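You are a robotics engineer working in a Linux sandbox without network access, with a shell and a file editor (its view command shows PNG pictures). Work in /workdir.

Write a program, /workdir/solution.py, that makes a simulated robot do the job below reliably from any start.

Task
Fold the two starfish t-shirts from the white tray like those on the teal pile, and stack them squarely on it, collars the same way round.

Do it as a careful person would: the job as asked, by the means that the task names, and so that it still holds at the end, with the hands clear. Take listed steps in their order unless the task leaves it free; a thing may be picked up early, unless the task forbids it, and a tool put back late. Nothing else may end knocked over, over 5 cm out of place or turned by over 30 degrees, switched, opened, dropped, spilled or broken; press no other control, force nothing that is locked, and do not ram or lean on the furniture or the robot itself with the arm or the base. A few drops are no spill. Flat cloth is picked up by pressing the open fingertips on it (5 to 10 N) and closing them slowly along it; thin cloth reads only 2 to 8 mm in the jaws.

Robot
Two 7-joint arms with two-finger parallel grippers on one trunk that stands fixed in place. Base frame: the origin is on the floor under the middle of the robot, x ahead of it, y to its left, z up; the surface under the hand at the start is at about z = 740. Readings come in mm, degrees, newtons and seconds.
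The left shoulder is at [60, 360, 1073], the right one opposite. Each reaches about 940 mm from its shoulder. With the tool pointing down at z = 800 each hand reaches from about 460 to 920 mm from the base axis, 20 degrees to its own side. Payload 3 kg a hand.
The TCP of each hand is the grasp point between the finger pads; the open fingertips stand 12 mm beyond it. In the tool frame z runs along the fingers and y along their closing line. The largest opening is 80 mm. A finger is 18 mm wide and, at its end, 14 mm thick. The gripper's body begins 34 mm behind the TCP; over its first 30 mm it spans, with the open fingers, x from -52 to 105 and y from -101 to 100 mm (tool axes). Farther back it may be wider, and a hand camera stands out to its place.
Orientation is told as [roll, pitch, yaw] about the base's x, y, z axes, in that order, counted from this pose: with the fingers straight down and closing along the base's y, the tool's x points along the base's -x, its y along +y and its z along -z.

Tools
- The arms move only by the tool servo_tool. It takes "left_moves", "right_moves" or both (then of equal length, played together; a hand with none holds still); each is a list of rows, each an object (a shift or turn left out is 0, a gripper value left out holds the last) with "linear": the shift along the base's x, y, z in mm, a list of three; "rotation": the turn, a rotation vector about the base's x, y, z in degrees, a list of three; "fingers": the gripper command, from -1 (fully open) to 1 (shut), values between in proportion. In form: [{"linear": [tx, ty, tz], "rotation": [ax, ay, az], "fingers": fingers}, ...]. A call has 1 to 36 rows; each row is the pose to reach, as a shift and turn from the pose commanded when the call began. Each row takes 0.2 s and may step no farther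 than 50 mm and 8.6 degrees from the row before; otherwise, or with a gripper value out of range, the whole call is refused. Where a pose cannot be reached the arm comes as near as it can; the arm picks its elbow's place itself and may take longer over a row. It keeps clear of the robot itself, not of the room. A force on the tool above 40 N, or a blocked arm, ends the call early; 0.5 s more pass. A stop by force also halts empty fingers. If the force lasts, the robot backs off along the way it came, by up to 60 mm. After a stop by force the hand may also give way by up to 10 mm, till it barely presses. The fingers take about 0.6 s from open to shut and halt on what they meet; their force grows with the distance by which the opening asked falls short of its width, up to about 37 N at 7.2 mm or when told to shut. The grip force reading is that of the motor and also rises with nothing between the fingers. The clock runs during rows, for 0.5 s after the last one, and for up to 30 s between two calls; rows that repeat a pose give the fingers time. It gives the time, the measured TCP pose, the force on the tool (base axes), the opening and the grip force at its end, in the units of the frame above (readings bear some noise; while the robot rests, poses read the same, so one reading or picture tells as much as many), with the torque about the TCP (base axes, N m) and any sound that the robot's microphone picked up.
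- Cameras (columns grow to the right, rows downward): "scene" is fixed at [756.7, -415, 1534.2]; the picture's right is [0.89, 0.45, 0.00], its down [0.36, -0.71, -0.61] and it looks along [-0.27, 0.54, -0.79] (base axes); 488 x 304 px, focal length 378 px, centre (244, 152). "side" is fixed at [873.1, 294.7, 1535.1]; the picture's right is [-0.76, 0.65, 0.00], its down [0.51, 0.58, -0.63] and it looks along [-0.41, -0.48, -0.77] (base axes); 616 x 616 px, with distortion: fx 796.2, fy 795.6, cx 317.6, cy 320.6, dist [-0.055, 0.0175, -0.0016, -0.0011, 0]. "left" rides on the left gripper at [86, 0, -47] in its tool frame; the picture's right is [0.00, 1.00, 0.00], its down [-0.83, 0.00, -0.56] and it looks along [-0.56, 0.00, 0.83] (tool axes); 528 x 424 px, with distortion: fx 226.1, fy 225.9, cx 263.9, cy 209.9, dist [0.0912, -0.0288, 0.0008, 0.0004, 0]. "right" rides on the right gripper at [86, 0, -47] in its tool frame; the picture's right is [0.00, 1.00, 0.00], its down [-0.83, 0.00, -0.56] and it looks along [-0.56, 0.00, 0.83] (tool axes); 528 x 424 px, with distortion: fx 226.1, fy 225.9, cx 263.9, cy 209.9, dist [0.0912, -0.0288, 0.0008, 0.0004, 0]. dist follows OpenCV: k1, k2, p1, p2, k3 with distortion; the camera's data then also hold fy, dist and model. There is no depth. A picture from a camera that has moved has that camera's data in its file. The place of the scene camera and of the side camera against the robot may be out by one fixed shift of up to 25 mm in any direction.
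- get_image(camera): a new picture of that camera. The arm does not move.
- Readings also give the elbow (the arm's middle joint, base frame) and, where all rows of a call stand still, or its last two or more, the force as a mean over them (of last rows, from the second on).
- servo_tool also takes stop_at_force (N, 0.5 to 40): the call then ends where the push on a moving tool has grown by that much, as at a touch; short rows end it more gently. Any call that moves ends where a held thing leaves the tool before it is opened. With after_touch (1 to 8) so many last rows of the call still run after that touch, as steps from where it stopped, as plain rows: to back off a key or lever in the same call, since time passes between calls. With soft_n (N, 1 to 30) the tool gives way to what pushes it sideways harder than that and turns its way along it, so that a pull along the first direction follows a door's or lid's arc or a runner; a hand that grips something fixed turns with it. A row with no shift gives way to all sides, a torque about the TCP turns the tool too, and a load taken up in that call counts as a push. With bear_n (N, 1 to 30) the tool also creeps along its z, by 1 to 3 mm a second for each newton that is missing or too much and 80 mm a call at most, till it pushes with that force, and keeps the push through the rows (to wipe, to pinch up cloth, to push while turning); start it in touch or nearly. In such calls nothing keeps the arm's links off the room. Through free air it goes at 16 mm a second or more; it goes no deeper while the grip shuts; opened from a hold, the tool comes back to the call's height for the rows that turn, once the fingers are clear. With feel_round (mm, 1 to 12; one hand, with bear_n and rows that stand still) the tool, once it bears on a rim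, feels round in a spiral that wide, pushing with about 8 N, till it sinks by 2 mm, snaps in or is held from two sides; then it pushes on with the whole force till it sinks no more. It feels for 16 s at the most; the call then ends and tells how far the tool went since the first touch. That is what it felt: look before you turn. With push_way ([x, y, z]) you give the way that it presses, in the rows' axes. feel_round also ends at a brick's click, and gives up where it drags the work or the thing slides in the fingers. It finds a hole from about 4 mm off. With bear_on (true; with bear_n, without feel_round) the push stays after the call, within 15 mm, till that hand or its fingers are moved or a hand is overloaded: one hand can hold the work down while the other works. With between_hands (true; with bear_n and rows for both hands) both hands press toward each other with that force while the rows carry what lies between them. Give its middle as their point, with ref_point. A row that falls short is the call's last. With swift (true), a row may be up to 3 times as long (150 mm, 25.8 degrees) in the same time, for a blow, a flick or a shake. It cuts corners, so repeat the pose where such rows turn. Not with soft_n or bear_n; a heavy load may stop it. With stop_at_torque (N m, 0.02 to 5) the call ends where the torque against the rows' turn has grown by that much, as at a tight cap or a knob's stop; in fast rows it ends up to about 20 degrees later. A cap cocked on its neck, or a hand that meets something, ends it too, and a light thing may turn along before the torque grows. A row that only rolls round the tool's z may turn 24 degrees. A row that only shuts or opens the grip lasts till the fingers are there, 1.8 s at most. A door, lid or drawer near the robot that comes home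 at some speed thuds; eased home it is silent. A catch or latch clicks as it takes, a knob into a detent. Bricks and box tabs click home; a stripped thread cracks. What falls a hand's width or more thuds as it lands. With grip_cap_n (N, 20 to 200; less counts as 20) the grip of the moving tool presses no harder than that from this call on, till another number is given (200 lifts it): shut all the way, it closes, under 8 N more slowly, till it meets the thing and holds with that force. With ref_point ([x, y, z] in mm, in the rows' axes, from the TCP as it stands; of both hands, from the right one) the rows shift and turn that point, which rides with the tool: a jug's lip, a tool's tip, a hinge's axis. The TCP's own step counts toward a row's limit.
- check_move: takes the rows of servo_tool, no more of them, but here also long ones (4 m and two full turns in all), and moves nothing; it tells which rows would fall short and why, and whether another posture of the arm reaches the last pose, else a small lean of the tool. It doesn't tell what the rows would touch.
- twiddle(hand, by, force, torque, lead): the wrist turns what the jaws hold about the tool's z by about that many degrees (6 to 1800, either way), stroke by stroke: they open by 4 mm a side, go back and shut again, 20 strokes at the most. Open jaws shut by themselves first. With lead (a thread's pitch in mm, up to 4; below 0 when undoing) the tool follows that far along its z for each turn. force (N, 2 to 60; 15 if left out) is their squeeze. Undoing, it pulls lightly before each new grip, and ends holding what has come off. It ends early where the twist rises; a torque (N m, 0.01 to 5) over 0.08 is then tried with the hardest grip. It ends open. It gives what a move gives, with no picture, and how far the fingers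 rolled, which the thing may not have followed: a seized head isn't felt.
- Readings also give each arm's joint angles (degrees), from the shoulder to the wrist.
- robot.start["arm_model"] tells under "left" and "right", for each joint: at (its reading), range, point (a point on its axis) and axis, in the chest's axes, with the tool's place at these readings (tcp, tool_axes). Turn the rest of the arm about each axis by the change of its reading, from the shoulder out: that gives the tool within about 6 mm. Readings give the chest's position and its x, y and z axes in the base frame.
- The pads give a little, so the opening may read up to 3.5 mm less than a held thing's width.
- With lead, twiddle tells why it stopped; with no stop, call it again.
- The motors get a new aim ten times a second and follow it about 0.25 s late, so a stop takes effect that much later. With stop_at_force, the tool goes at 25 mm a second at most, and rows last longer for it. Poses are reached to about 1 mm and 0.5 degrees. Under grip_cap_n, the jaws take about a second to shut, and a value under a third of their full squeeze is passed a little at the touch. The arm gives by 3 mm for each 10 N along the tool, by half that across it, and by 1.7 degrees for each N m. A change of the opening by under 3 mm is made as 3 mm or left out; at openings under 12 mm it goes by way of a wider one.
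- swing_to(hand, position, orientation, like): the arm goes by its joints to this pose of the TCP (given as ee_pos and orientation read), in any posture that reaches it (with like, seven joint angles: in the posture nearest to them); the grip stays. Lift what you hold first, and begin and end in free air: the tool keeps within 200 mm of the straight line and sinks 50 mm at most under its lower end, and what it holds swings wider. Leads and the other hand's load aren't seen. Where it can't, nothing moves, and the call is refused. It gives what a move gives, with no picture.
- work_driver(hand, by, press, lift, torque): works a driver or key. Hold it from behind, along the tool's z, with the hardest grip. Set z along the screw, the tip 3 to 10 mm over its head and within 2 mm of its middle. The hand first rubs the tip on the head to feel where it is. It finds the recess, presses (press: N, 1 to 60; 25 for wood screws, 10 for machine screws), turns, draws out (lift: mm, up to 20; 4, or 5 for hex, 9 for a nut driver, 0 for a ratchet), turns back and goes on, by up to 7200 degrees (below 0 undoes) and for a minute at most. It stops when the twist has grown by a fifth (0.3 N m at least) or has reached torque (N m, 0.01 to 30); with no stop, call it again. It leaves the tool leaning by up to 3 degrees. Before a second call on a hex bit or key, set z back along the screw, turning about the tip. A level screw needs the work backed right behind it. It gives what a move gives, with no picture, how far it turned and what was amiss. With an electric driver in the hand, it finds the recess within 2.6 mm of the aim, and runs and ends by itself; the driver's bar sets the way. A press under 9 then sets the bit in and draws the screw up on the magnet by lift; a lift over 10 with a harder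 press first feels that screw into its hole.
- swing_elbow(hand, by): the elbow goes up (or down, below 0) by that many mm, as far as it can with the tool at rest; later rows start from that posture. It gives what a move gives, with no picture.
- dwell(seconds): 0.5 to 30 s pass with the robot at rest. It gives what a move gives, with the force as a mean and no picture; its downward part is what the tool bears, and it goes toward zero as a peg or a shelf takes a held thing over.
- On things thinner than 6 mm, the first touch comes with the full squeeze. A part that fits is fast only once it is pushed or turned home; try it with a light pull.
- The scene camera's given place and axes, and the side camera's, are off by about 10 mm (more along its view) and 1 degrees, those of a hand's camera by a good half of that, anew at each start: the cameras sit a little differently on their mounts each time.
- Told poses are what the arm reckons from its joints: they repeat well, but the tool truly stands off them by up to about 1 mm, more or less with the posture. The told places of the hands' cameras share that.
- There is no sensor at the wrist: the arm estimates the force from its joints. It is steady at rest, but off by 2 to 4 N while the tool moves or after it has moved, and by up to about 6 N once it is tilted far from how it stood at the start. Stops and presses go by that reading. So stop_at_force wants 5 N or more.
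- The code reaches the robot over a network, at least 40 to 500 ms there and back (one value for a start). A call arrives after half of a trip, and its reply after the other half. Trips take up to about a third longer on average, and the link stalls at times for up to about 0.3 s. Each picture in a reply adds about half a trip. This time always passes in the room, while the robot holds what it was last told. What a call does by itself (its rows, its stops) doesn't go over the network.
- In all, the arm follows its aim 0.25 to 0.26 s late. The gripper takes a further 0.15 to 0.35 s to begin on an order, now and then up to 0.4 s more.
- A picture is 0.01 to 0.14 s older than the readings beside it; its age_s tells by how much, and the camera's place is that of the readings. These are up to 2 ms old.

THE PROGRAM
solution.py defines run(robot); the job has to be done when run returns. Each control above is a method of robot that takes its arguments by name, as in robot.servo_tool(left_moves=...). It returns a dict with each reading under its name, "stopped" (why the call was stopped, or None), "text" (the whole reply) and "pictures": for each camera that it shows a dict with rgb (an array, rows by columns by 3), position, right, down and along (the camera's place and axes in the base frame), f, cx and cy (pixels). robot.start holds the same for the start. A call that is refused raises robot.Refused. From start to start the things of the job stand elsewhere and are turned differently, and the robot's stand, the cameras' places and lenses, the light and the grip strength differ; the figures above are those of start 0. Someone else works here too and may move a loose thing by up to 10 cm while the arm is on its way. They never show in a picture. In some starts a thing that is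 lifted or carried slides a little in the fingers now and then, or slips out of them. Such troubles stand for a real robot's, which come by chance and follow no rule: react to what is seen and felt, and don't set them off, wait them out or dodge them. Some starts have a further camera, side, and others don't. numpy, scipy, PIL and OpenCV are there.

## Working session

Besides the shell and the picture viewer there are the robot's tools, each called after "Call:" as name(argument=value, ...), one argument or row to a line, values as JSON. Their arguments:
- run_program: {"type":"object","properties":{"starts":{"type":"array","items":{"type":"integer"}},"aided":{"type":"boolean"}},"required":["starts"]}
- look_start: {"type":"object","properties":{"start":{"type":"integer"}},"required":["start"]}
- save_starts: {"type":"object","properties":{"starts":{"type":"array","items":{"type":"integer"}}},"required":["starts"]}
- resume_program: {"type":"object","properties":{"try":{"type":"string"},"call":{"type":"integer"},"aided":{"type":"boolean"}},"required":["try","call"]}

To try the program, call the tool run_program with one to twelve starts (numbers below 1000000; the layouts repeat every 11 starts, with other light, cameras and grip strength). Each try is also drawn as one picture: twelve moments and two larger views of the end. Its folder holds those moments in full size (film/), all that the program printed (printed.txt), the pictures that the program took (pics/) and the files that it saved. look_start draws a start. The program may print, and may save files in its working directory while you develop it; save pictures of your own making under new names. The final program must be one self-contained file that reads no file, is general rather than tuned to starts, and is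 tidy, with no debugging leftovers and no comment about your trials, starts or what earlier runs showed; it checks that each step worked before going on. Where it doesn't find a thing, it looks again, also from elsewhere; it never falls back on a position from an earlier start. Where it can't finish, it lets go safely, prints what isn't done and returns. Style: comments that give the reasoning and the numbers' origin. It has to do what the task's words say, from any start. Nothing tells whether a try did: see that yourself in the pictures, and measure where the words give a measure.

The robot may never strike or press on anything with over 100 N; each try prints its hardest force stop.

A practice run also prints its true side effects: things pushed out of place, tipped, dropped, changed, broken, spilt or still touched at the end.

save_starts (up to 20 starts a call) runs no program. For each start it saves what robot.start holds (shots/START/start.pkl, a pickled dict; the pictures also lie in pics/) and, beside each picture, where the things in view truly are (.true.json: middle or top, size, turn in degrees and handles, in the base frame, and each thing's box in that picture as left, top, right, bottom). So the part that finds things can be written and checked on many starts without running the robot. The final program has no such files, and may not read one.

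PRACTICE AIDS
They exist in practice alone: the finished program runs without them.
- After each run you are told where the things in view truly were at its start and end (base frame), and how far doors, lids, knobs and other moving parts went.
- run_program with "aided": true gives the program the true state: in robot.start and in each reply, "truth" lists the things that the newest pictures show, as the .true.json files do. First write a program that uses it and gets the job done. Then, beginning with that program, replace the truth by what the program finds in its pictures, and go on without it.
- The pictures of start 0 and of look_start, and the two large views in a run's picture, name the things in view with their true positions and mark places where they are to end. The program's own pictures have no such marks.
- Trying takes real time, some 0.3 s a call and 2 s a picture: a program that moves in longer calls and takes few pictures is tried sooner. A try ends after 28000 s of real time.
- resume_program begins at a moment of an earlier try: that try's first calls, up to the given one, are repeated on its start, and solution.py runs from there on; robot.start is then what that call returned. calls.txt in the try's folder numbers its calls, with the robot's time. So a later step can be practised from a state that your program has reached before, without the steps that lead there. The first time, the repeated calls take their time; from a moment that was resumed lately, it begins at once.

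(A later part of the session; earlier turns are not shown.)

```bash
cd /workdir; cat src/p2.py src/p3.py
```

```text
# ---------------------------------------------------------------- the shirt's pattern

# Half the outline of a shirt lying flat, as (across, up from the hem): hem, armpit, cuff,
# sleeve tip, top of the sleeve, neck and collar.
HALF_OUTLINE = np.array([(145, 0), (145, 224), (186, 219), (227, 290), (155, 339), (58, 373), (46, 383), (15, 370)], float)
OUTLINE = np.vstack([HALF_OUTLINE, HALF_OUTLINE[::-1] * (-1, 1)])
CENTRE, STARFISH = np.array([0.0, 206.0]), np.array([0.0, 240.0])
# Where the left ones are pinched: 15 mm inside, so that both panels come between the fingers.
PINCH_AT = {"shoulder": (135, 330), "hem": (130, 16), "sleeve": (207, 285)}
CORNER_WAY = {"hem": (1, -1), "sleeve": (1, 0.3)}
EDGE_POINTS = np.vstack([np.linspace(a, b, int(distance(a, b) / 6) + 1, endpoint=False)
                         for a, b in zip(OUTLINE, np.roll(OUTLINE, -1, 0))])


def landmark(name, side):
    return np.array(PINCH_AT[name], float) * (side, 1)


class Fold:
    """A straight crease in the pattern: what lies beyond it is turned over."""

    def __init__(self, angle=0.0, offset=400.0):  # by default, no crease
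        self.angle, self.offset, self.normal = angle, offset, way(angle)

    def beyond(self, points):
        return (points - CENTRE) @ self.normal - self.offset

    def apply(self, points):
        return points - 2 * np.maximum(self.beyond(points), 0)[..., None] * self.normal

    def parts(self):
        """Outlines of the part that stays and of the part that is turned over."""
        over = self.beyond(EDGE_POINTS) > 0
        return EDGE_POINTS[~over], self.apply(EDGE_POINTS[over])


def drawn(polygons, middle, cell, size):
    image = np.zeros((size, size), np.uint8)
    for polygon in polygons:
        if len(polygon) > 2:
            corners = ((polygon - middle) / cell + (size - 1) / 2)[:, ::-1]
            cv2.fillPoly(image, [np.rint(corners * 16).astype(np.int32)], 1, shift=4)
    return image


def grid(cell, size):
    return (np.moveaxis(np.indices((size, size)), 0, -1) - (size - 1) / 2) * cell


class Lie:
    """How a shirt lies: the pattern in a frame, with at most one crease. Ripples shrink it a little."""

    def __init__(self, patch, frame, fold):
        self.patch, self.frame, self.fold = patch, frame, fold
        self.creased = fold.beyond(OUTLINE).max() > 0
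        model = drawn(fold.parts(), CENTRE, 5, 132) > 0
        # Drawing widens the model by half a cell, so the silhouette is widened alike.
        real = patch.depth(frame.world(CENTRE + grid(5, 132))) > -2.5
        self.overlap = (model & real).sum() / max((model | real).sum(), patch.area / (5 * frame.scale) ** 2)
        # Shrinking or a crease will always fit a little better, so each has to earn its place.
        self.merit = self.overlap - 5 * (frame.scale - 0.99) ** 2 - 0.02 * self.creased

    def refined(self):
        """The best fit near this one."""
        def lie(x):
            origin = x[:2] - Frame((0, 0), x[2], x[3] / 100).world(CENTRE)
            return Lie(self.patch, Frame(origin, x[2], x[3] / 100), Fold(*x[4:]))

        start = [*self.frame.world(CENTRE), self.frame.angle, 100 * self.frame.scale]
        start += [self.fold.angle, self.fold.offset] * int(self.creased)
        return lie(climb(lambda x: lie(x).merit, start, (10, 10, 4, -3, 4, 10)[:len(start)]))

    def place(self, point):
        return self.frame.world(self.fold.apply(np.asarray(point, float)))

    def stray(self, around, radius):
        """How far the real outline strays from the pattern's around a point of the pattern."""
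        near = EDGE_POINTS[np.linalg.norm(EDGE_POINTS - around, axis=1) < radius]
        return np.percentile(np.abs(self.patch.depth(self.place(near))), 80)

    def pinch_point(self, name, side):
        """Where to take this corner. A hem or a sleeve is taken at the real corner nearby."""
        point = landmark(name, side)
        if name == "shoulder":
            return self.patch.inset(self.place(point), 15)
        outward = self.place(point + 5 * unit(CORNER_WAY[name]) * (side, 1)) - self.place(point)
        return self.patch.tip(unit(outward), self.place(point))[0]

    def exposure(self, name, side):
        """2 if this corner lies free, 1 if it is on the outline but overlaps the rest, else 0."""
        point = landmark(name, side)
        # A shoulder will do with its sleeve tucked in, so it is judged toward the neck.
        if self.stray(point - (30 * side, -10) if name == "shoulder" else point, 42) > 18:
            return 0
        other = self.fold.parts()[int(self.fold.beyond(point) < 0)].astype(np.float32)
        overlaps = len(other) > 2 and cv2.pointPolygonTest(other, tuple(self.fold.apply(point)), True) > -12
        return 1 if overlaps else 2

    def print_up(self):
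        """Whether the part that isn't turned over lies print up. Creased shapes may hide the print."""
        near = np.linalg.norm(self.patch.print_points - self.place(STARFISH), axis=1) < 90
        showing = near.sum() * CELL ** 2 > 150
        return showing != (self.fold.beyond(STARFISH) > 0)


class Matcher:
    """Finds how a shirt lies by comparing its silhouette with every once-folded pattern."""

    def __init__(self):
        # Creases that turn over more than half are the same shapes seen from the other side.
        folds = [Fold(a, o) for a in range(0, 360, 6) for o in range(0, 250, 14)]
        self.folds = [Fold()] + [f for f in folds if f.beyond(OUTLINE).max() > 25]
        self.middles = [CENTRE + grid(10, 66)[drawn(f.parts(), CENTRE, 10, 66) > 0].mean(0) for f in self.folds]
        self.shapes = np.array([drawn(f.parts(), m, 10, 60).ravel() for f, m in zip(self.folds, self.middles)], np.float32)

    def match(self, patch):
        # With the centroids laid together, only the turn and the crease are left to try.
        angles, scale = np.arange(0, 360, 5), 0.97
        real = [patch.depth(Frame(patch.middle, a, scale).world(grid(10, 60))).ravel() > -5 for a in angles]
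        real = np.array(real, np.float32)
        common = self.shapes @ real.T
        overlap = common / (self.shapes.sum(1)[:, None] + real.sum(1) - common)
        guesses = [(0, overlap[0].argmax())]
        for _ in range(6):
            guesses.append(np.unravel_index(overlap.argmax(), overlap.shape))
            overlap[:, np.abs(wrap(angles - angles[guesses[-1][1]])) < 18] = 0
        lies = []
        for k, a in guesses:
            origin = patch.middle - Frame((0, 0), angles[a], scale).world(self.middles[k])
            lies.append(Lie(patch, Frame(origin, angles[a], scale), self.folds[k]).refined())
        return max(lies, key=lambda lie: lie.merit)


# ---------------------------------------------------------------- the arms

SHOULDER = {"left": np.array([60.0, 360.0, 1073.0]), "right": np.array([60.0, -360.0, 1073.0])}
STRAIGHT_DOWN = Rotation.from_matrix(np.diag([-1.0, 1.0, -1.0]))
CAMERA = np.array([86.0, 0.0, -47.0])  # in the tool frame
BRISK, SWIFT = 45, 110  # mm a row; the limits are 50, and 150 for swift rows
HOVER = TABLE + 95


def pose(point, z, yaw, tilt=(0, 0)):
    """A hand's pose as one vector. The tilt points where the fingertips lean; its length is the angle."""
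    return np.array([*point, z, yaw, *tilt], float)


def at_height(stance, z):
    """A stance is a dict with the pose of one hand or of both."""
    return {hand: pose(p[:2], z, p[3], p[4:]) for hand, p in stance.items()}


def abreast(left, right, z, line, splay=0):
    """Both hands on a line that heads from the right one to the left one.

    The jaws close across the line, the cameras face outward, and the bodies lean apart by splay.
    """
    return {"left": pose(left, z, line - 180, -splay * way(line)), "right": pose(right, z, line, splay * way(line))}


def spanning(middle, span, z, line=90, splay=0):
    return abreast(middle + span / 2 * way(line), middle - span / 2 * way(line), z, line, splay)


def line_of(left, right):
    return 90 + wrap(heading(left - right) - 90)


def leaning(tilt):
    return Rotation.from_rotvec([tilt[1], -tilt[0], 0], degrees=True)


def attitude(p):
    return leaning(p[4:]) * Rotation.from_euler("z", p[3], degrees=True) * STRAIGHT_DOWN


def camera_over(spot, height, yaw):
    """The pose that holds the right hand's camera over a spot, looking down but for 12 degrees."""
    shoulder = SHOULDER["right"][:2]
    spot = shoulder + min(distance(spot, shoulder), 660) * unit(spot - shoulder)  # the arm's reach up there
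    p = pose(spot, TABLE + height, yaw, -22 * way(yaw))
    p[:3] -= attitude(p).apply(CAMERA)
    return p


def bearing(hand, point):
    return heading(point[:2] - SHOULDER[hand][:2])


def in_roll_range(hand, point, yaw, period=360):
    """The like yaw nearest to the middle of the last joint's range, so that no move winds it up."""
    middle = bearing(hand, point) + (-45 if hand == "left" else 45)
    return middle + wrap(yaw - middle, period)


def flange_and_wrist(hand, position, tilt):
    """From the arm's model: the last joint is 207 mm behind the TCP, the wrist 88 mm beside it."""
    angle = np.radians(np.linalg.norm(tilt))
    fingers = np.array([*np.sin(angle) * unit(tilt), -np.cos(angle)])
    flange = position - 207 * fingers
    outward = flange - SHOULDER[hand]
    return flange, flange - 88 * unit(outward - (outward @ fingers) * fingers)


def within_reach(hand, p):
    """The pose, leaned just enough to bring the wrist 240 to 702 mm from the shoulder."""
    def span(tilt):
        return distance(flange_and_wrist(hand, p[:3], tilt)[1], SHOULDER[hand])

    tilt, step = p[4:], way(bearing(hand, p)) * (1 if span(p[4:]) > 400 else -1)
    for _ in range(70):
        if 240 <= span(tilt) <= 702:
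            break
        tilt = tilt + step
    return pose(p[:2], p[2], p[3], tilt)


def balls(hand, p):
    """Centres and radii of balls that cover an arm with its elbow up (links of 327 and 393 mm)."""
    shoulder = SHOULDER[hand]
    flange, wrist = flange_and_wrist(hand, p[:3], p[4:])
    span, ahead = min(distance(wrist, shoulder), 719), unit(wrist - shoulder)
    foot = (327 ** 2 - 393 ** 2 + span ** 2) / (2 * span)
    elbow = shoulder + foot * ahead + np.sqrt(max(327 ** 2 - foot ** 2, 0)) * unit((0, 0, 1) - ahead[2] * ahead)
    axle = 45 * unit(np.cross(flange - p[:3], flange - wrist))
    tool = p[:3] + attitude(p).apply([(0, 0, -120), (0, -70, -65), (0, 70, -65), (-20, 0, -70), (82, 0, -55)])
    links = [(shoulder, elbow, 85), (elbow, wrist, 75), (wrist - axle, wrist + axle, 70), (flange, tool[0], 55),
             (tool[1], tool[2], 35), (tool[3], tool[4], 32), (p[:3], tool[0], 22)]
    return np.vstack([np.linspace(a, b, 9) for a, b, _ in links]), np.repeat([r for _, _, r in links], 9)


def clearance(rows):
    """The least distance between the two arms over these rows."""
    arms = [(balls("left", row["left"]), balls("right", row["right"])) for row in rows]
    return min((cdist(a, b) - a_radii[:, None] - b_radii).min() for (a, a_radii), (b, b_radii) in arms)


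class Arms:
    """Moves the hands through stances and checks that they got there."""

    def __init__(self, robot):
        self.robot = robot
        self.shut = set()
        self.read(robot.start)

    def read(self, reply):
        self.reply, self.stance = reply, {}
        for hand in HANDS:
            position = np.array(reply[hand + "_ee_pos"], float)
            turn = Rotation.from_euler("xyz", reply[hand + "_orientation"], degrees=True)
            fingers = turn.apply((0, 0, -1))
            tilt = np.degrees(np.arccos(np.clip(-fingers[2], -1, 1))) * unit(fingers[:2])
            yaw = heading((leaning(tilt).inv() * turn).apply((1, 0, 0)))
            self.stance[hand] = pose(position[:2], position[2], in_roll_range(hand, position, yaw), tilt)

    def holds(self, hand):
        return hand in self.shut and self.reply[hand + "_finger_gap"] > 0.7  # empty jaws read 0, cloth 2 or more

    def plan(self, stances, step):
        """Rows for both hands, from where they are through the stances."""
        turn = max(8, step / 5.5)
        now, rows = self.stance, []
        for stance in stances:
            goal = {**now, **stance}
            count = int(max(distance(now[h][:3], goal[h][:3]) for h in HANDS) / step) + 1
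            while True:
                leg = [{h: within_reach(h, now[h] + t * (goal[h] - now[h])) for h in HANDS}
                       for t in np.linspace(0, 1, count + 1)]
                steepest = max((attitude(b[h]) * attitude(a[h]).inv()).magnitude()
                               for a, b in zip(leg, leg[1:]) for h in HANDS)
                if np.degrees(steepest) < turn or count > 60:
                    break
                count = max(count + 1, int(count * np.degrees(steepest) / turn))
            rows, now = rows + leg[1:], goal
        return rows

    def moves(self, rows, hands):
        """Rows in servo_tool's form."""
        def move(here, there):
            turn = attitude(there) * attitude(here).inv()
            return {"linear": (there - here)[:3].tolist(), "rotation": turn.as_rotvec(degrees=True).tolist()}

        return {h + "_moves": [move(self.stance[h], row[h]) for row in rows] for h in hands}

    def call(self, moves, **options):
        """One servo call. True if it ended at the force that it was to stop at."""
        try:
            self.read(self.robot.servo_tool(**moves, **options))
        except self.robot.Refused as refusal:
            raise Setback(f"a move was refused: {refusal}")
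        stopped = self.reply["stopped"]
        if stopped and not ("stop_at_force" in options and "as much as was asked" in stopped):
            raise Setback(stopped)
        for hand in self.shut:
            if not self.holds(hand):
                raise Setback(f"the {hand} hand is empty")
        return bool(stopped)

    def move(self, *stances, step=BRISK, gaps=None, **options):
        """Go through the stances. Gaps, by hand, are set on the way."""
        hands = [h for h in HANDS if any(h in stance for stance in stances)]
        rows = self.plan(stances, step)
        if step > BRISK:
            options["swift"] = True
        for first in range(0, len(rows), 36):
            part = rows[first:first + 36]
            moves = self.moves(part, hands)
            for hand, gap in (gaps or {}).items():
                moves[hand + "_moves"][0]["fingers"] = 1 - gap / 40
            if self.call(moves, **options):
                return
            if max(distance(self.stance[h][:3], part[-1][h][:3]) for h in hands) > 20:
                raise Setback("a hand fell short of its aim")

    def route(self, goal, aside):
        """Stances to the goal that keep the arms apart: together if they can, else in turn."""
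        singly = [{hand: p} for hand, p in goal.items()]
        routes = [[goal], singly, singly[::-1]]
        routes += [[{h: aside[h] for h in hands}] + route for hands in (["right"], ["left"], HANDS) for route in routes]
        # Where they stand close at either end, no route can do better than that.
        wanted = min(60, clearance([self.stance, self.plan([goal], SWIFT)[-1]]) - 3)
        found = []
        for route in routes:
            found.append(clearance(self.plan(route, BRISK)))
            if found[-1] > wanted:
                break
        return routes[int(np.argmax(found))]

    def can(self, stances):
        """Whether both the model of the arms and the robot itself allow this path."""
        rows = self.plan(stances, SWIFT)[:36]
        if clearance(rows) < 0:
            return False
        try:
            return "every row is in reach" in self.robot.check_move(**self.moves(rows, HANDS))["text"]
        except self.robot.Refused:
            return False

    def grip(self, hands, still_rows=0, **options):
        """Shut the jaws in place. Rows that stand still first give bear_n the time to press."""
        self.shut |= set(hands)
        self.call({h + "_moves": [{}] * still_rows + [{"fingers": 1}] for h in hands}, **options)

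    def release(self, hands, gap):
        self.shut -= set(hands)
        self.call({h + "_moves": [{"fingers": 1 - gap / 40}] for h in hands})

    def shifted(self, hands, shift):
        return {h: self.stance[h] + (*shift, 0, 0, 0) for h in hands}
```

```bash
cd /workdir; sed -n 1,420p src/p4.py
```

```text
# ---------------------------------------------------------------- the job

WORK_X = 510.0  # a shirt centred here has hem and collar within both arms' reach
HALF_WIDTH = 87.0  # of a folded shirt: those on the pile measure 180 by 199
LOOK_HEIGHT = 480.0  # from here a hand camera sees a whole open shirt past its fingers
HEAP_AREA = 30000.0  # a crumpled shirt covers 20000 mm2, an open one 123000
TRAILER = 130.0  # a packet drawn by its folded edge turns about a point this far behind the pinch


def require(condition, trouble):
    if not condition:
        raise Setback(trouble)


class Lay:
    """A shirt is lifted by two points till it hangs free, pulled straight, and trailed onto the table.

    It hangs so deep and is to lie about the middle. The hands stand on the line, and end at
    the far side (toward 1) or at the near side (-1).
    """

    def __init__(self, middle, depth, toward, line=90):
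        self.depth, self.top, self.line = depth, TABLE + depth + 22, line
        self.course = toward * way(line - 90)
        self.start, self.end = middle - (depth / 2 + 70) * self.course, middle + (depth / 2 - 5) * self.course

    def rise(self, left, right, splay=0):
        """High up, the arms cross unless the hands stand side by side, so they turn while still low."""
        middle, line = (left + right) / 2, line_of(left, right)
        return [spanning(middle[:2] + t ** 1.5 * (self.start - middle[:2]), distance(left, right),
                         middle[2] + t * (self.top - middle[2]), line + min(t / 0.55, 1) * (self.line - line),
                         splay * min(2 - 2 * t, 1))
                for t in (0, 0.1, 0.25, 0.4, 0.55, 0.75, 1)]

    def descent(self, span):
        """Along faster than down, so that the low edge always trails and can't tuck under."""
        return [spanning(self.end, span - 15, TABLE + 25, self.line)]


class Job:
    def __init__(self, robot):
        self.robot, self.arms, self.matcher = robot, Arms(robot), Matcher()
        self.camera_shift = np.zeros(3)
        self.edge, self.work = 150.0, np.array([WORK_X, -120.0])  # until the table has been seen
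        self.tray_home = self.pile = self.pile_in_top = None
        self.stacked = []
        self.shakes = 0

    # ---- getting about and looking

    @property
    def aside(self):
        """Where each hand waits, out of the other's way."""
        return {"left": pose((410, self.work[1] + 330), 975, -45), "right": pose((520, self.work[1] - 340), 1020, 60)}

    def travel(self, goal, gap=None):
        """Through free air; a hand that has no goal goes aside."""
        route = self.arms.route({**self.aside, **goal}, self.aside)
        self.arms.move(*route, step=SWIFT, gaps=dict.fromkeys(goal, gap))

    def picture(self):
        picture = dict(self.robot.get_image(camera="right")["pictures"]["right"])
        picture["axes"] = np.array([picture[name] for name in ("right", "down", "along")], float)
        picture["position"] = np.array(picture["position"], float) - self.camera_shift @ picture["axes"]
        return picture

    def look(self, spot, height=LOOK_HEIGHT, yaw=0):
        self.travel({"right": camera_over(np.array(spot), height, yaw)}, gap=80)
        return self.picture()

    def search(self, what, spot, detect, height=LOOK_HEIGHT):
        """Look for a thing where it should be, then all over the table."""
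        for place in [spot] + [(x, y) for x in (480, 700) for y in (-150, -500, -850)]:
            found = detect(self.look(place, height))
            if found is not None:
                return found
            height = LOOK_HEIGHT
        raise Stuck(f"the {what} can't be found")

    def find(self, colour, spot, plane, height=LOOK_HEIGHT, convex=False):
        """A garment's patch, seen whole and from above."""
        def detect(picture):
            return TopView(picture, plane).patch(colour, self.edge + 150, convex)  # the blue gift tray lies beyond

        patch = self.search(f"{colour} shirt", spot, detect, height)
        if patch.cut_off or distance(patch.middle, spot) > height / 3:
            patch = self.search(f"{colour} shirt", patch.middle, detect, height)
        return patch

    def find_packet(self, colour, spot, plane):
        return Packet(self.find(colour, spot, plane, plane - TABLE + 310, convex=True))

    def tray_in(self, picture):
        return TopView(picture, TRAY_RIM).tray(self.edge + 100)

    def find_work_place(self):
        self.edge = self.search("table's edge", self.work, lambda picture: TopView(picture, TABLE).table_edge())
        # An open shirt is 460 wide. Where that is too far right for the left arm, it laps onto the wooden table.
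        y = min(self.edge - 245, -120)
        self.work = np.array([WORK_X, y if y > -225 else self.edge - 165])

    def survey(self):
        """Correct the camera's given place by two views of the tray, and choose the place to work."""
        self.find_work_place()
        spot = self.search("tray", self.work, self.tray_in).origin
        pictures = [self.look(spot, yaw=yaw) for yaw in (150, 0)]
        total = np.zeros(3)
        for _ in range(2):
            trays = [self.tray_in(picture) for picture in pictures]
            require(all(trays), "the tray isn't seen from both sides")
            # The error across the view turns with the hand and the tray doesn't; that along it shows in the size.
            turned = (pictures[0]["axes"] - pictures[1]["axes"])[:2, :2].T
            too_near = (pictures[0]["position"][2] - TRAY_RIM) * (2 / (trays[0].scale + trays[1].scale) - 1)
            shift = np.array([*np.linalg.solve(turned, trays[0].origin - trays[1].origin), too_near])
            total += shift
            for picture in pictures:
                picture["position"] -= shift @ picture["axes"]
        require(np.linalg.norm(total[:2]) < 22 and abs(trays[0].angle - trays[1].angle) < 2, "the tray moved between two views")
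        self.camera_shift += total
        self.find_work_place()

    # ---- handling

    def let_go(self):
        """Set down whatever is held, open both hands, and lift them above everything on the table."""
        arms = self.arms
        held = [p for h, p in arms.stance.items() if arms.holds(h) and p[2] > HOVER + 40]
        arms.shut.clear()
        # A hanging shirt is brought down toward the middle of the table, away from its edge.
        steps = [lambda: arms.move(at_height(arms.shifted(HANDS, (WORK_X - held[0][0], 0, 0)), HOVER))] * bool(held) + [
            lambda: arms.release(HANDS, 40),
            lambda: arms.move({h: pose(p[:2], max(p[2], TABLE + 170), p[3], p[4:]) for h, p in arms.stance.items()})]
        for step in steps:
            try:
                step()
            except Setback as trouble:
                print("While letting go:", trouble)

    def persist(self, tries, step, *arguments):
        """Do a step, and do it again after a setback."""
        for _ in range(tries):
            try:
                return step(*arguments)
            except Setback as trouble:
                print("Setback:", trouble)
                self.let_go()
        raise Stuck(f"{tries} tries to {step.__name__.replace('_', ' ')} failed")

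    def pinch(self, stance, gap=30, thickness=8):
        """From above the stance: press the open fingertips on the cloth with 7 N, and shut them."""
        self.arms.move(at_height(stance, TABLE + 12 + thickness), gaps=dict.fromkeys(stance, gap))
        self.arms.grip(stance, still_rows=4 if thickness < 10 else 6, bear_n=7)

    def pinch_and_follow(self, paths, gap=30, thickness=8):
        """Of these two-handed paths, take the first that the arms can follow. False if there is none."""
        for path in paths:
            above = at_height(path[0], HOVER)
            if self.arms.can(self.arms.route(above, self.aside) + path):
                self.travel(above, gap)
                self.pinch(above, gap, thickness)
                self.arms.move(*path[1:])
                return True
        return False

    def put_down(self, hands, gap, *shifts):
        self.arms.release(hands, gap)
        self.arms.move(*[self.arms.shifted(hands, shift) for shift in shifts])

    # ---- the tray

    def slide_tray(self, away):
        """Slide the tray by its right wall to the far side of the table, or back to where it stood."""
        def hand(frame):
            return {"right": pose(frame.world((2 - TRAY_SIZE[0] / 2, 95)), TRAY_RIM - 13, frame.angle)}

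        parked = Frame((885, self.edge - 470), -90)
        tray = self.search("tray", self.work if away else parked.origin, self.tray_in)
        home = self.tray_home or tray
        # The lane leads round the shirt that lies beside the tray, and keeps off the pile.
        lane = [home, Frame((home.origin[0], self.edge - 450), home.angle), Frame((660, self.edge - 500), -45), parked]
        lane = lane if away else lane[::-1]
        passed = np.argmin([distance(frame.origin, tray.origin) for frame in lane[:-1]])
        self.travel(at_height(hand(tray), TABLE + 160), gap=44)
        self.arms.move(hand(tray))
        self.arms.grip(["right"])
        self.tray_home = home
        self.arms.move(*[hand(frame) for frame in lane[passed + 1:]])
        self.put_down(["right"], 40, (0, 0, 130))
        tray, goal = self.search("tray", lane[-1].origin, self.tray_in), lane[-1]
        require(distance(tray.origin, goal.origin) < 28 and abs(tray.angle - goal.angle) < 10, "the tray isn't where it was slid")

    # ---- opening a shirt out

    def draw_out(self, colour, spot):
        """Lift a heap by a thin grab at its top, and lay it down as a rope with its low end to the left."""
        patch = self.find(colour, spot, TABLE + 50)
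        spot = patch.inset(patch.middle + 25 * way(140 * self.shakes), patch.depth(patch.points).max() - 10)
        # Far out the hand leans, which would bring a camera on its near side down to the tray's rim.
        yaw = bearing("right", spot) + 180 * (distance(spot, SHOULDER["right"][:2]) > 760)
        above = {"right": pose(spot, TABLE + 170, yaw)}
        self.travel(above, gap=40)
        for z in (85, 62, 40) if patch.area < HEAP_AREA else ():  # a heap stands about 100 mm high
            self.arms.move(at_height(above, TABLE + z))
            try:
                self.arms.grip(["right"])
                break
            except Setback:
                self.arms.release(["right"], 40)
        else:
            self.pinch(above, thickness=14)
        path = [pose(spot + 0.25 * (self.work - spot), TABLE + 330, 0.7 * yaw)]
        path += [pose(self.work + (0, y), TABLE + z, 45) for y, z in ((130, 490), (100, 340), (-50, 160), (-230, 55))]
        self.arms.move(*[{"right": p} for p in path])
        self.put_down(["right"], 50, (0, -40, 110))

    def shake_out(self, colour, patch):
        """Hang the shirt by one corner: its lowest point is then another corner, for the other hand."""
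        def above(hand, tip, inward):  # the jaws close along the way inward
            return {hand: pose(tip, HOVER, in_roll_range(hand, tip, heading(inward) - 90, 180))}

        self.shakes += 1  # each shake takes hold somewhere else
        tips = [patch.tip(way(angle)) for angle in range(0, 360, 30)]
        tips = [tip for tip in tips if distance(tip[0], SHOULDER["left"][:2]) < 790 and tip[0][0] > 300]
        if patch.area < HEAP_AREA or not tips:
            self.draw_out(colour, patch.middle)
            tip = self.find(colour, self.work, TABLE + 8).tip(way(90))
        else:
            tip = max(tips, key=lambda tip: distance(tip[0], patch.middle) + 30 * way(140 * self.shakes) @ tip[1])
        stance = above("left", *tip)
        self.travel(stance, gap=30)
        self.pinch(stance, thickness=12)
        # The longest hang, from a hem corner to the far sleeve, is 480 mm. Its end is trailed onto the table.
        spot = self.work - (0, 60)
        path = [pose(spot + (0, y), TABLE + z, -90) for y, z in ((0, 530), (25, 400), (260, 250))]
        self.arms.move(at_height(stance, TABLE + 140), *[{"left": p} for p in path])
        self.arms.move({"right": camera_over(spot - (0, 80), 400, 60)}, step=SWIFT, gaps={"right": 80})
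        tail = TopView(self.picture(), TABLE + 8).patch(colour, spot[1] + 260)
        require(tail is not None, "the hanging shirt's end isn't seen")
        stance = above("right", *tail.tip(way(-90)))
        require(clearance(self.arms.plan([stance], BRISK)) > 20, "the shirt hangs too short for the other hand")
        self.arms.move(stance, step=SWIFT, gaps={"right": 30})
        self.pinch(stance, thickness=12)
        lay = Lay(self.work + (10, 30), 295, 1)
        self.arms.move(*lay.rise(*(self.arms.stance[h][:3] for h in HANDS))[2:])
        self.stretch_and_lay(lay, 500)

    def stretch_and_lay(self, lay, longest):
        def span():
            return distance(self.arms.stance["left"][:3], self.arms.stance["right"][:3])

        self.arms.move(spanning(lay.start, max(longest, span()), lay.top, lay.line), step=4, stop_at_force=5)
        self.arms.move(*lay.descent(span()))
        self.put_down(HANDS, 30, (0, 0, 80))

    def ways_to_hang(self, lie):
        """Pairs of corners for the left and right hand, best first, each with its lay.

        Hung by its shoulders, each in the proper hand, a shirt comes to lie face down with the collar
        away. By its hem it does so too, but the sleeves may tuck in. Hung by one side, it is laid
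        aslant, turned toward where the proper hands can take its shoulders next.
        """
        proper = -1 if lie.print_up() else 1
        by_shoulders, by_hem = Lay(self.work - (15, 0), 335, 1), Lay(self.work - (15, 0), 367, -1)
        ends = [[(("shoulder", side), ("shoulder", -side), by_shoulders), (("hem", side), ("hem", -side), by_hem)]
                for side in (proper, -proper)]
        sides = [(*[(top, side), ("hem", side)][::order], Lay(self.work + (10, 20), depth, 1, 90 + 20 * side * proper))
                 for top, depth in (("sleeve", 395), ("shoulder", 355)) for order in (1, -1) for side in (1, -1)]

        def exposure(hang):
            return min(lie.exposure(*corner) for corner in hang[:2])

        return sorted(filter(exposure, ends[0] + sides + ends[1]), key=exposure, reverse=True)

    def hang_and_lay(self, lie, hangs):
        """Lay the shirt out anew by the first pair of corners that can be taken. False if none can."""
        for *corners, lay in hangs:
            left, right = (np.array([*lie.pinch_point(*corner), TABLE + 15]) for corner in corners)
            # Beyond these the arms would cross, the hands would lean too far, or they would meet.
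            reach = max(distance(point[:2], SHOULDER[h][:2]) for h, point in zip(HANDS, (left, right)))
            if not -15 < line_of(left, right) < 205 or reach > 830 or distance(left, right) < 150:
                continue
            if self.pinch_and_follow(lay.rise(left, right, splay) for splay in (0, 8, 14)):
                self.stretch_and_lay(lay, distance(*(landmark(*corner) for corner in corners)) + 50)
                return True
        return False

    def draw_sleeves_out(self, lie):
        """Pinch both sleeves' tips and pull them apart, just above the table."""
        tips = [lie.patch.tip(side * lie.frame.left + 0.3 * lie.frame.along)[0] for side in (1, -1)]
        line, middle = lie.frame.angle + 90, lie.frame.world((0, PINCH_AT["sleeve"][1] + 8))
        path = [abreast(*tips, TABLE + 15, line), abreast(*tips, TABLE + 40, line)]
        require(self.pinch_and_follow([path]), "the hands can't reach the sleeves")
        self.arms.move(spanning(middle, 2 * PINCH_AT["sleeve"][0] + 30, TABLE + 35, line), step=4, stop_at_force=5)
        span = distance(*(self.arms.stance[h][:2] for h in HANDS))
        self.arms.move(spanning(middle, span - 12, TABLE + 22, line))
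        self.put_down(HANDS, 30, (0, 0, 80))

    def lies_open(self, lie, side):
        return max(lie.stray(landmark(name, side), 60) for name in PINCH_AT) < 14

    def is_ready(self, lie):
        """Whether the shirt lies flat and face down, collar away, where both hands can fold it."""
        return (lie.overlap > 0.94 and self.lies_open(lie, 1) and self.lies_open(lie, -1) and not lie.print_up()
                and abs(lie.frame.angle) < 12 and distance(lie.frame.world(CENTRE), self.work + (15, 0)) < 45)

    def spread(self, colour, spot):
        """Open the shirt out until it is ready to fold, and tell how it lies."""
        area_before = 0
        for _ in range(9):
            patch, spot = self.find(colour, spot, TABLE + 5), self.work
            lie = self.matcher.match(patch)
            flat = Lie(patch, lie.frame, Fold()).refined()
            if self.is_ready(flat):
                return flat
            # A loose fit may misplace the corners. If hanging by them gained nothing, shake it out afresh.
            trusted = lie.overlap > 0.94 or lie.overlap > 0.85 and patch.area > 1.05 * area_before
            area_before = patch.area
            if not (trusted and self.hang_and_lay(lie, self.ways_to_hang(lie))):
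                self.shake_out(colour, patch)
                area_before = 0
        raise Setback(f"the {colour} shirt doesn't lie flat")

    # ---- folding

    def fold_over(self, starts, ends, line, splays, arch, end_height, gap=30, thickness=8):
        """Pinch two points and carry them over to their ends along flattened half circles."""
        starts, ends = np.array(starts), np.array(ends)
        radii = np.linalg.norm(ends - starts, axis=1) / 2

        def stance(angle, splay):
            t = (1 - np.cos(angle)) / 2
            level = abreast(*(starts + t * (ends - starts)), TABLE + 16 + t * (end_height - 16), line, splay)
            return {h: level[h] + (0, 0, arch * radius * np.sin(angle), 0, 0, 0) for h, radius in zip(HANDS, radii)}

        angles = np.linspace(0, np.pi, 9 if radii.max() < 140 else 13)
        paths = ([stance(angle, splay) for angle in angles] for splay in splays)
        require(self.pinch_and_follow(paths, gap, thickness), "the hands can't reach this fold")
        # Leaving toward the free edge smooths the flap down, where leaving straight up may lift it.
        onward = 15 * unit((ends - starts).sum(0))
        self.put_down(HANDS, gap, (*onward, 20), (*onward, 85))

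    def fold_side(self, frame, patch, side):
        """Turn one side over onto the back, by its hem corner and its sleeve's tip."""
        x, y = (frame.local(patch.points) * (side, 1)).T
        hem = y[np.abs(x - 125) < 8].min()
        corner = np.array([x[np.abs(y - hem - 18) < 5].max() - 13, hem + 16])
        sleeve = frame.local(patch.tip(side * frame.left + 0.3 * frame.along)[0]) * (side, 1)
        # Each is mirrored in the crease, but short by the cloth that the bend and the pinch take up.
        ends = [(2 * HALF_WIDTH - point[0] + slack, point[1]) for point, slack in ((corner, 4), (sleeve, 24))]
        starts, ends = (frame.world(np.array(points) * (side, 1)) for points in ((corner, sleeve), ends))
        self.fold_over(starts, ends, frame.angle + 180, (8, 14), arch=0.75, end_height=26)

    def fold_in_half(self, frame, patch):
        """Bring the shoulders over to the hem, which turns the print up."""
        x, y = frame.local(patch.points).T
        top, hem = y.max(), np.median([y[np.abs(x - across) < 6].min() for across in (-50, 0, 50)])
        middles = cross_cuts(x, y, (top - 55, hem + 25)).mean(1)
        starts, ends = [], []
        for across in (64, -64):  # the hands' bodies allow no less
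            along = y[np.abs(x - middles[0] - across) < 6].max() - 16
            starts.append(frame.world((middles[0] + across, along)))
            # The thick fold takes up cloth; the collar is to end just over the hem.
            ends.append(frame.world((middles[1] + across, hem + top - along + 17)))
        self.fold_over(starts, ends, frame.angle + 90, (14, 17, 20), arch=0.6, end_height=36, gap=38, thickness=14)

    def is_strip(self, frame, patch):
        """Whether both sides are folded in, straight and as far apart as the packet is to be wide."""
        x, y = frame.local(patch.points).T
        if np.ptp(y) < 365:
            return False
        widths = np.ptp(cross_cuts(x, y, np.linspace(y.min() + 25, y.max() - 50, 16)), axis=1)
        return np.abs(widths - 2 * HALF_WIDTH).max() < 24

    def fold(self, colour, spot):
        """Each fold is chosen from a new look, so one that missed its pinch is simply made again."""
        lie = self.spread(colour, spot)
        patch = lie.patch
        for _ in range(6):
            across = lie.frame.local(patch.points)[:, 0]
            sides = [side for side in (1, -1) if (side * across).max() > 160]
            if sides:  # a pinch draws the whole shirt 10 mm toward it, so the pattern is fitted anew
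                lie = Lie(patch, lie.frame, Fold(0, HALF_WIDTH) if sides == [-1] else Fold()).refined()
                crease = np.abs(lie.fold.beyond(np.array([(HALF_WIDTH, 0), (HALF_WIDTH, 360)]))).max()
                require(lie.overlap > 0.93 and self.lies_open(lie, sides[0]) and (sides != [-1] or crease < 22), "a fold went awry")
            else:
                require(self.is_strip(lie.frame, patch), "the sides aren't folded straight")
            try:
                if not sides:
                    return self.fold_in_half(lie.frame, patch)
                self.fold_side(lie.frame, patch, sides[0])
            except Setback as trouble:
                print("Setback:", trouble)
                self.let_go()
            patch = self.find(colour, self.work, TABLE + 7)
        raise Setback(f"the {colour} shirt doesn't stay in the fingers")

    def is_neat(self, packet):
        """The task allows 25 mm in size and 15 mm sticking out; some of that is kept for the camera."""
        return (packet.printed and packet.fill > 0.915 and packet.overhang < 13
                and abs(packet.width - 180) < 20 and abs(packet.length - 196) < 20)

    # ---- stacking

    def pile_top(self):
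        return TABLE + 38 + 22 * len(self.stacked)

    def find_pile(self):
        """The teal shirts' frame. Once they are covered, it goes with the shirt that lies on them."""
        spot = self.pile.origin if self.pile else (450, self.edge - 900)
        if not self.stacked:
            top = self.find_packet("teal", spot, self.pile_top() - 3)
            require(top.printed, "the pile's collar can't be told")
            return top.frame
        top = self.find_packet(self.stacked[-1], spot, self.pile_top() - 3).frame
        return Frame(top.world(self.pile_in_top.origin), top.angle + self.pile_in_top.angle)

    def draw_onto_pile(self, packet):
        """Pinch the folded edge, draw the packet like a trailer to the pile's collar end, and up over it."""
        def hitch(point, z, course, tilt=12):
            # The fingertips lean back toward the packet, so that its edge leaves them flat.
```

```bash
cd /workdir; sed -n 420,480p src/p4.py; cat dev/trace.py dev/build.sh dev/w1.py; cat dev/mont.py; cat tmp/lib.py
```

```text
            # The fingertips lean back toward the packet, so that its edge leaves them flat.
            return {"right": pose(point, z, course + 90, -tilt * way(course))}

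        pile, top = self.pile, self.pile_top()
        course = wrap(packet.frame.angle + 180)
        # The inner finger lands 34 mm inside the edge and the outer one beside it, so all layers are taken.
        start = packet.frame.world((0, 10 - packet.length / 2))
        self.travel(hitch(start, HOVER + 20, course), gap=44)
        self.pinch(hitch(start, HOVER + 20, course), gap=44, thickness=16)
        # It passes the pile's corner with 11 mm to spare, and goes on beyond it as far as the arm reaches.
        axle, corner = start - TRAILER * way(course), pile.world((90, 100))
        passing = heading(corner - axle) + np.degrees(np.arcsin(min(99 / distance(corner, axle), 1)))
        turns = [Frame(corner, passing).world((99, beyond)) for beyond in range(85, -100, -5)]
        turn = next((point for point in turns if distance(point, SHOULDER["right"][:2]) < 815), turns[-1])
        path = [hitch(axle + TRAILER * way(angle), TABLE + 24, angle) for angle in np.linspace(course, passing, 5)]
        self.arms.move(*path, hitch(turn, TABLE + 24, passing), step=33)
        # The tail comes from the left and lags, so the hand swings out to the right on the way.
        final, last = pile.angle - 180, 13 - packet.length / 2
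        climb = ((0, 135, 32, 0.6, 15), (-10, 115, 72, 1, 20), (-16, 50, 72, 1, 20),
                 (-10, -20, 52, 1, 20), (-2, last + 16, 30, 1, 15), (0, last, 25, 1, 12))
        self.arms.move(*[hitch(pile.world((across, along)), top + up, passing + turned * (final - passing), tilt)
                         for across, along, up, turned, tilt in climb], step=25)
        self.put_down(["right"], 45, (*-30 * pile.along, 60), (*-30 * pile.along, 120))

    def fold_and_stack(self, colour):
        packet = Packet(self.find(colour, self.work, TABLE + 16, convex=True))
        spot = packet.frame.origin
        if not self.is_neat(packet):
            self.fold(colour, spot)
            spot = self.work - (95, 0)
        self.pile = self.find_pile()
        packet = self.find_packet(colour, spot, TABLE + 16)
        require(self.is_neat(packet), f"the {colour} shirt isn't folded neatly")
        self.draw_onto_pile(packet)
        packet = self.find_packet(colour, self.pile.origin, self.pile_top() + 19)
        self.pile_in_top = Frame(packet.frame.local(self.pile.origin), self.pile.angle - packet.frame.angle)
        self.stacked.append(colour)

    def do(self):
        self.persist(3, self.survey)
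        self.persist(3, self.slide_tray, True)
        for colour in ("blue", "orange"):  # the one on the table first: it is in the way of the other
            self.persist(5, self.fold_and_stack, colour)
        self.persist(3, self.slide_tray, False)
        self.travel({})


def run(robot):
    job = Job(robot)
    try:
        job.do()
    except (Setback, Stuck) as trouble:
        job.let_go()
        print("Not done:", trouble)


# ======== development only
import sys as _sys, time as _time
import pickle as _pickle, builtins as _b, os as _os
LIMIT, REAL = 1500, 7200
START = int(_os.getcwd().split('start')[-1]) if 'start' in _os.getcwd() else 0
_T0 = _time.time()
def print(*a):
    with open('log.txt', 'a') as f: _b.print(*a, file=f)
def dbg_draw(view, patch=None, lie=None, marks=(), box=(200, 1000, -700, 200), text=''):
    im = np.clip(view.rgb*130, 0, 255).astype(np.uint8)[..., ::-1].copy()
    px = lambda P: np.rint(((np.asarray(P, float) - CORNER)/CELL)[..., ::-1]).astype(np.int32)
    if patch is not None:
        for p in px(patch.points[patch.depth(patch.points) < 2]): im[p[1], p[0]] = (255, 255, 255)
    if lie is not None:
        for part, c in zip(lie.fold.parts(), ((0, 255, 0), (0, 200, 255))):
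            if len(part) > 2: cv2.polylines(im, [px(lie.frame.world(part))], True, c, 1)
        for n in PINCH_AT:
            for s in (1, -1):
                cv2.circle(im, tuple(px(lie.pinch_point(n, s) if lie.exposure(n, s) else lie.place(landmark(n, s)))), 3, [(0, 0, 255), (0, 200, 255), (0, 255, 0)][lie.exposure(n, s)], -1)
        text += f' {lie.overlap:.3f} s={lie.frame.scale:.2f} up={int(lie.print_up())}'
    if patch is not None: text += f' a={patch.area/1000:.0f}'
    for m in marks: cv2.drawMarker(im, tuple(px(m)), (255, 0, 255), cv2.MARKER_CROSS, 11, 2)
    a, b = px([box[0], box[2]]), px([box[1], box[3]])
    im = im[max(a[1], 0):b[1], max(a[0], 0):b[0]].copy()
    cv2.putText(im, text, (3, 12), 0, .42, (0, 255, 255), 1)
    return im
class _D: n = 0; view = patch = lie = None; marks = []; t = 0; calls = 0; text = ''; truth = None; pic = None
def _flush():
    if _D.patch is not None:
        m = _D.patch.middle; x = max(200, min(m[0] - 300, 440)); y = m[1] - 300
        cv2.imwrite(f'v{_D.n:03d}.png', dbg_draw(_D.view, _D.patch, _D.lie, _D.marks, (x, x + 600, y, y + 600), _D.text))
def _who():
    f = _sys._getframe(2); names = []
    while f and len(names) < 2:
        if f.f_code.co_name not in ('move', 'call', 'travel', 'look', 'search', '<lambda>', 'grip', 'release', 'persist', '_call', '_wrap'): names.append(f.f_code.co_name)
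        f = f.f_back
    return '/'.join(names[::-1])
_tv = TopView.__init__
def _ti(self, picture, height):
    _D.pic, _D.plane = picture, height; _tv(self, picture, height)
TopView.__init__ = _ti
_patch = TopView.patch
def _p(self, colour, *a):
    p = _patch(self, colour, *a)
    if p is not None:
        _D.n += 1; _D.view, _D.patch, _D.lie, _D.marks, _D.text = self, p, None, [], f'{_D.n} t={_D.t:.0f}'; _flush()
        o = next((o for o in _D.truth or [] if o['name'].startswith(colour + ' t-')), None)
        print(f'  VIEW {_D.n} {colour} area={p.area/1000:.0f} at {p.middle.round()} cut={p.cut_off}', o and f"open={o['lies_open']} top={o['top_z']}")
        _pickle.dump(dict(pic=_D.pic, truth=_D.truth, colour=colour, args=a, t=_D.t, call=_D.calls, plane=_D.plane), open(f'v{_D.n:03d}.pkl', 'wb'))
    return p
TopView.patch = _p
_match = Matcher.match
def _m(self, patch):
    l = _match(self, patch); _D.lie = l; _flush()
    print(f'  LIE ov={l.overlap:.3f} s={l.frame.scale:.2f} up={l.print_up()} at {l.frame.world(CENTRE).round()} ang={l.frame.angle:.0f} fold={l.fold.angle:.0f},{l.fold.offset:.0f}', {n: (l.exposure(n, 1), l.exposure(n, -1)) for n in PINCH_AT})
    return l
Matcher.match = _m
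_ready = Job.is_ready
def _r(self, l):
    ok = _ready(self, l)
    if l.overlap > .85: print(f'  FLAT {ok} ov={l.overlap:.3f} off={(l.frame.world(CENTRE) - self.work).round()} ang={l.frame.angle:.0f}', [round(float(l.stray(landmark(n, s), 60))) for s in (1, -1) for n in PINCH_AT])
    return ok
Job.is_ready = _r
_strip = Job.is_strip
def _f(self, frame, patch):
    x, y = frame.local(patch.points).T
    print('  STRIP', cross_cuts(x, y, np.linspace(y.min() + 25, y.max() - 50, 8)).round().astype(int).tolist(), 'y', round(y.min()), round(y.max()))
    return _strip(self, frame, patch)
Job.is_strip = _f
_open = Job.lies_open
def _o(self, l, side):
    if _sys._getframe(1).f_code.co_name in ('fold',):
        _D.lie = l; _flush(); print(f'  REFIT ov={l.overlap:.3f} at {l.frame.world(CENTRE).round()} ang={l.frame.angle:.0f} crease', (HALF_WIDTH - l.fold.beyond(np.array([(HALF_WIDTH, 0), (HALF_WIDTH, 360)]))).round())
    return _open(self, l, side)
Job.lies_open = _o
_pk = Packet.__init__
def _k(self, patch):
    _pk(self, patch); print(f'  PACKET at {self.frame.origin.round()} ang={self.frame.angle:.1f} {self.width:.0f}x{self.length:.0f} fill={self.fill:.3f} over={self.overhang:.0f} printed={self.printed}')
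Packet.__init__ = _k
_tray = Job.tray_in
def _t(self, p):
    t = _tray(self, p); print('  TRAY', t and (t.origin.round(), round(t.angle, 1), round(t.scale, 3)), 'shift', self.camera_shift.round(1), 'edge', self.edge, 'work', self.work); return t
Job.tray_in = _t
_can = Arms.can
def _c(self, st):
    ok = _can(self, st); print('  CAN', ok, round(clearance(self.plan(st, SWIFT))), '' if ok else getattr(_D, 'check', '')); _D.check = ''; return ok
Arms.can = _c
_pinch = Job.pinch
def _pi(self, stance, *a, **k):
    _D.marks += [p[:2] for p in stance.values()]; _flush(); return _pinch(self, stance, *a, **k)
Job.pinch = _pi
class _Spy:
    def __init__(s, r): s.r = r; s.start = r.start; s.Refused = r.Refused; s.t = r.start['time_s']
    def check_move(s, **k):
        rep = s.r.check_move(**k); _D.calls += 1; _D.check = rep['text'][:170]; return rep
    def get_image(s, **k):
        rep = s.r.get_image(**k); _D.calls += 1
        _D.truth = rep.get('truth')
        for o in rep.get('truth') or []:
            if 'own_corners' in o and o['centre'][1] < -600: print('  T', o['name'], o['centre'], o['own_corners'], o['neck'], o['top_z'])
            elif 'teal' in o['name'] and o['centre'][2] > 762: print('  T teal', o['centre'], o['yaw'])
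        return rep
    def servo_tool(s, **k):
        if _D.t > LIMIT or _time.time() - _T0 > REAL: raise SystemExit('time limit')
        t = _time.time(); rep = s.r.servo_tool(**k); _D.calls += 1; _D.t = rep['time_s']
        hs = [h for h in HANDS if h + '_moves' in k]
        print(f"{_D.calls:3d} {_who():28s} n={len(k[hs[0] + '_moves']):2d} t={_D.t:5.1f} dt={_D.t - s.t:.1f} real={_time.time() - t:.0f}",
              *[f"|{h[0]} {np.round(rep[h + '_ee_pos']).astype(int).tolist()} F={np.round(rep[h + '_wrist_force']).astype(int).tolist()} g={rep[h + '_finger_gap']}" for h in hs])
        s.t = _D.t
        extra = [l[:200] for l in rep['text'].split('\n') if not any(l.startswith(x) for x in ('time_s', 'left_', 'right_', 'chest', 'left joints', 'right joints')) and 'as much as was asked' not in l and l.strip()]
        if extra: print('     >>', extra)
        return rep
_run = run
def run(robot):
    try: _run(_Spy(robot))
    except SystemExit as e: print(e)
    _b.print('end', _D.t, round(_time.time() - _T0))
#!/bin/bash
cd /workdir; cat src/p0.py src/p1.py src/p2.py src/p3.py src/p4.py "$@" > solution.py; python3 -m py_compile solution.py && wc -l solution.py
import os as _os
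LIMIT = 200
def _do(self):
    self.persist(3, self.survey)
    self.persist(3, self.slide_tray, True)
    self.persist(3, self.fold_and_stack, 'orange' if _os.getcwd()[-2:] in ('23', '25') else 'blue')
Job.do = _do
import sys, glob, cv2, numpy as np, os
def mont(files, out, cols=3, h=424, label=True):
    ims=[]
    for f in files:
        im=cv2.imread(f)
        im=cv2.resize(im,(int(round(im.shape[1]*h/im.shape[0])),h),interpolation=cv2.INTER_AREA if im.shape[0]>h else cv2.INTER_CUBIC)
        if label: cv2.putText(im,os.path.basename(f)[:-4],(3,14),0,0.5,(0,255,255),1)
        ims.append(im)
    rows=[np.hstack(ims[i:i+cols]) for i in range(0,len(ims),cols)]
    W=max(r.shape[1] for r in rows)
    cv2.imwrite(out,np.vstack([np.pad(r,((0,0),(0,W-r.shape[1]),(0,0))) for r in rows]))
if __name__=='__main__':
    cols=int(sys.argv[1]); h=int(sys.argv[2]); files=[]
    for a in sys.argv[3:]:
        files+= [f for f in sorted(glob.glob(a+'/pics/*.png')) if '/000_' not in f] if os.path.isdir(a) else [a]
    mont(files,'/workdir/tmp/a.png',cols,h)
import sys,glob,json,pickle,re,os
exec(open('/workdir/src/p0.py').read()+open('/workdir/src/p1.py').read()+open('/workdir/src/p2.py').read())
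def load(f,shift=np.zeros(3)):
    d=json.load(open(f[:-4]+'.json')); d['rgb']=cv2.imread(f)[...,::-1].copy()
    for k in ('position','right','down','along','dist'): d[k]=np.array(d[k],float)
    d['axes']=np.array([d['right'],d['down'],d['along']])
    d['position']=d['position']-shift@np.array([d['right'],d['down'],d['along']])
    return d
def calibrate(fs,ymax):
    shift=np.zeros(3)
    for it in range(2):
        ps=[load(f,shift) for f in fs]; ts=[TopView(p,TRAY_RIM).tray(ymax) for p in ps]
        axes=[np.array([p['right'][:2],p['down'][:2]]).T for p in ps]
        shift[:2]+=np.linalg.solve(axes[0]-axes[1],ts[0].origin-ts[1].origin)
        shift[2]+=(ps[0]['position'][2]-TRAY_RIM)*(1/np.mean([t.scale for t in ts])-1)
        print('  ',[(t.origin.round(1),round(t.angle,1),round(t.scale,3)) for t in ts],shift.round(1))
    return shift
```

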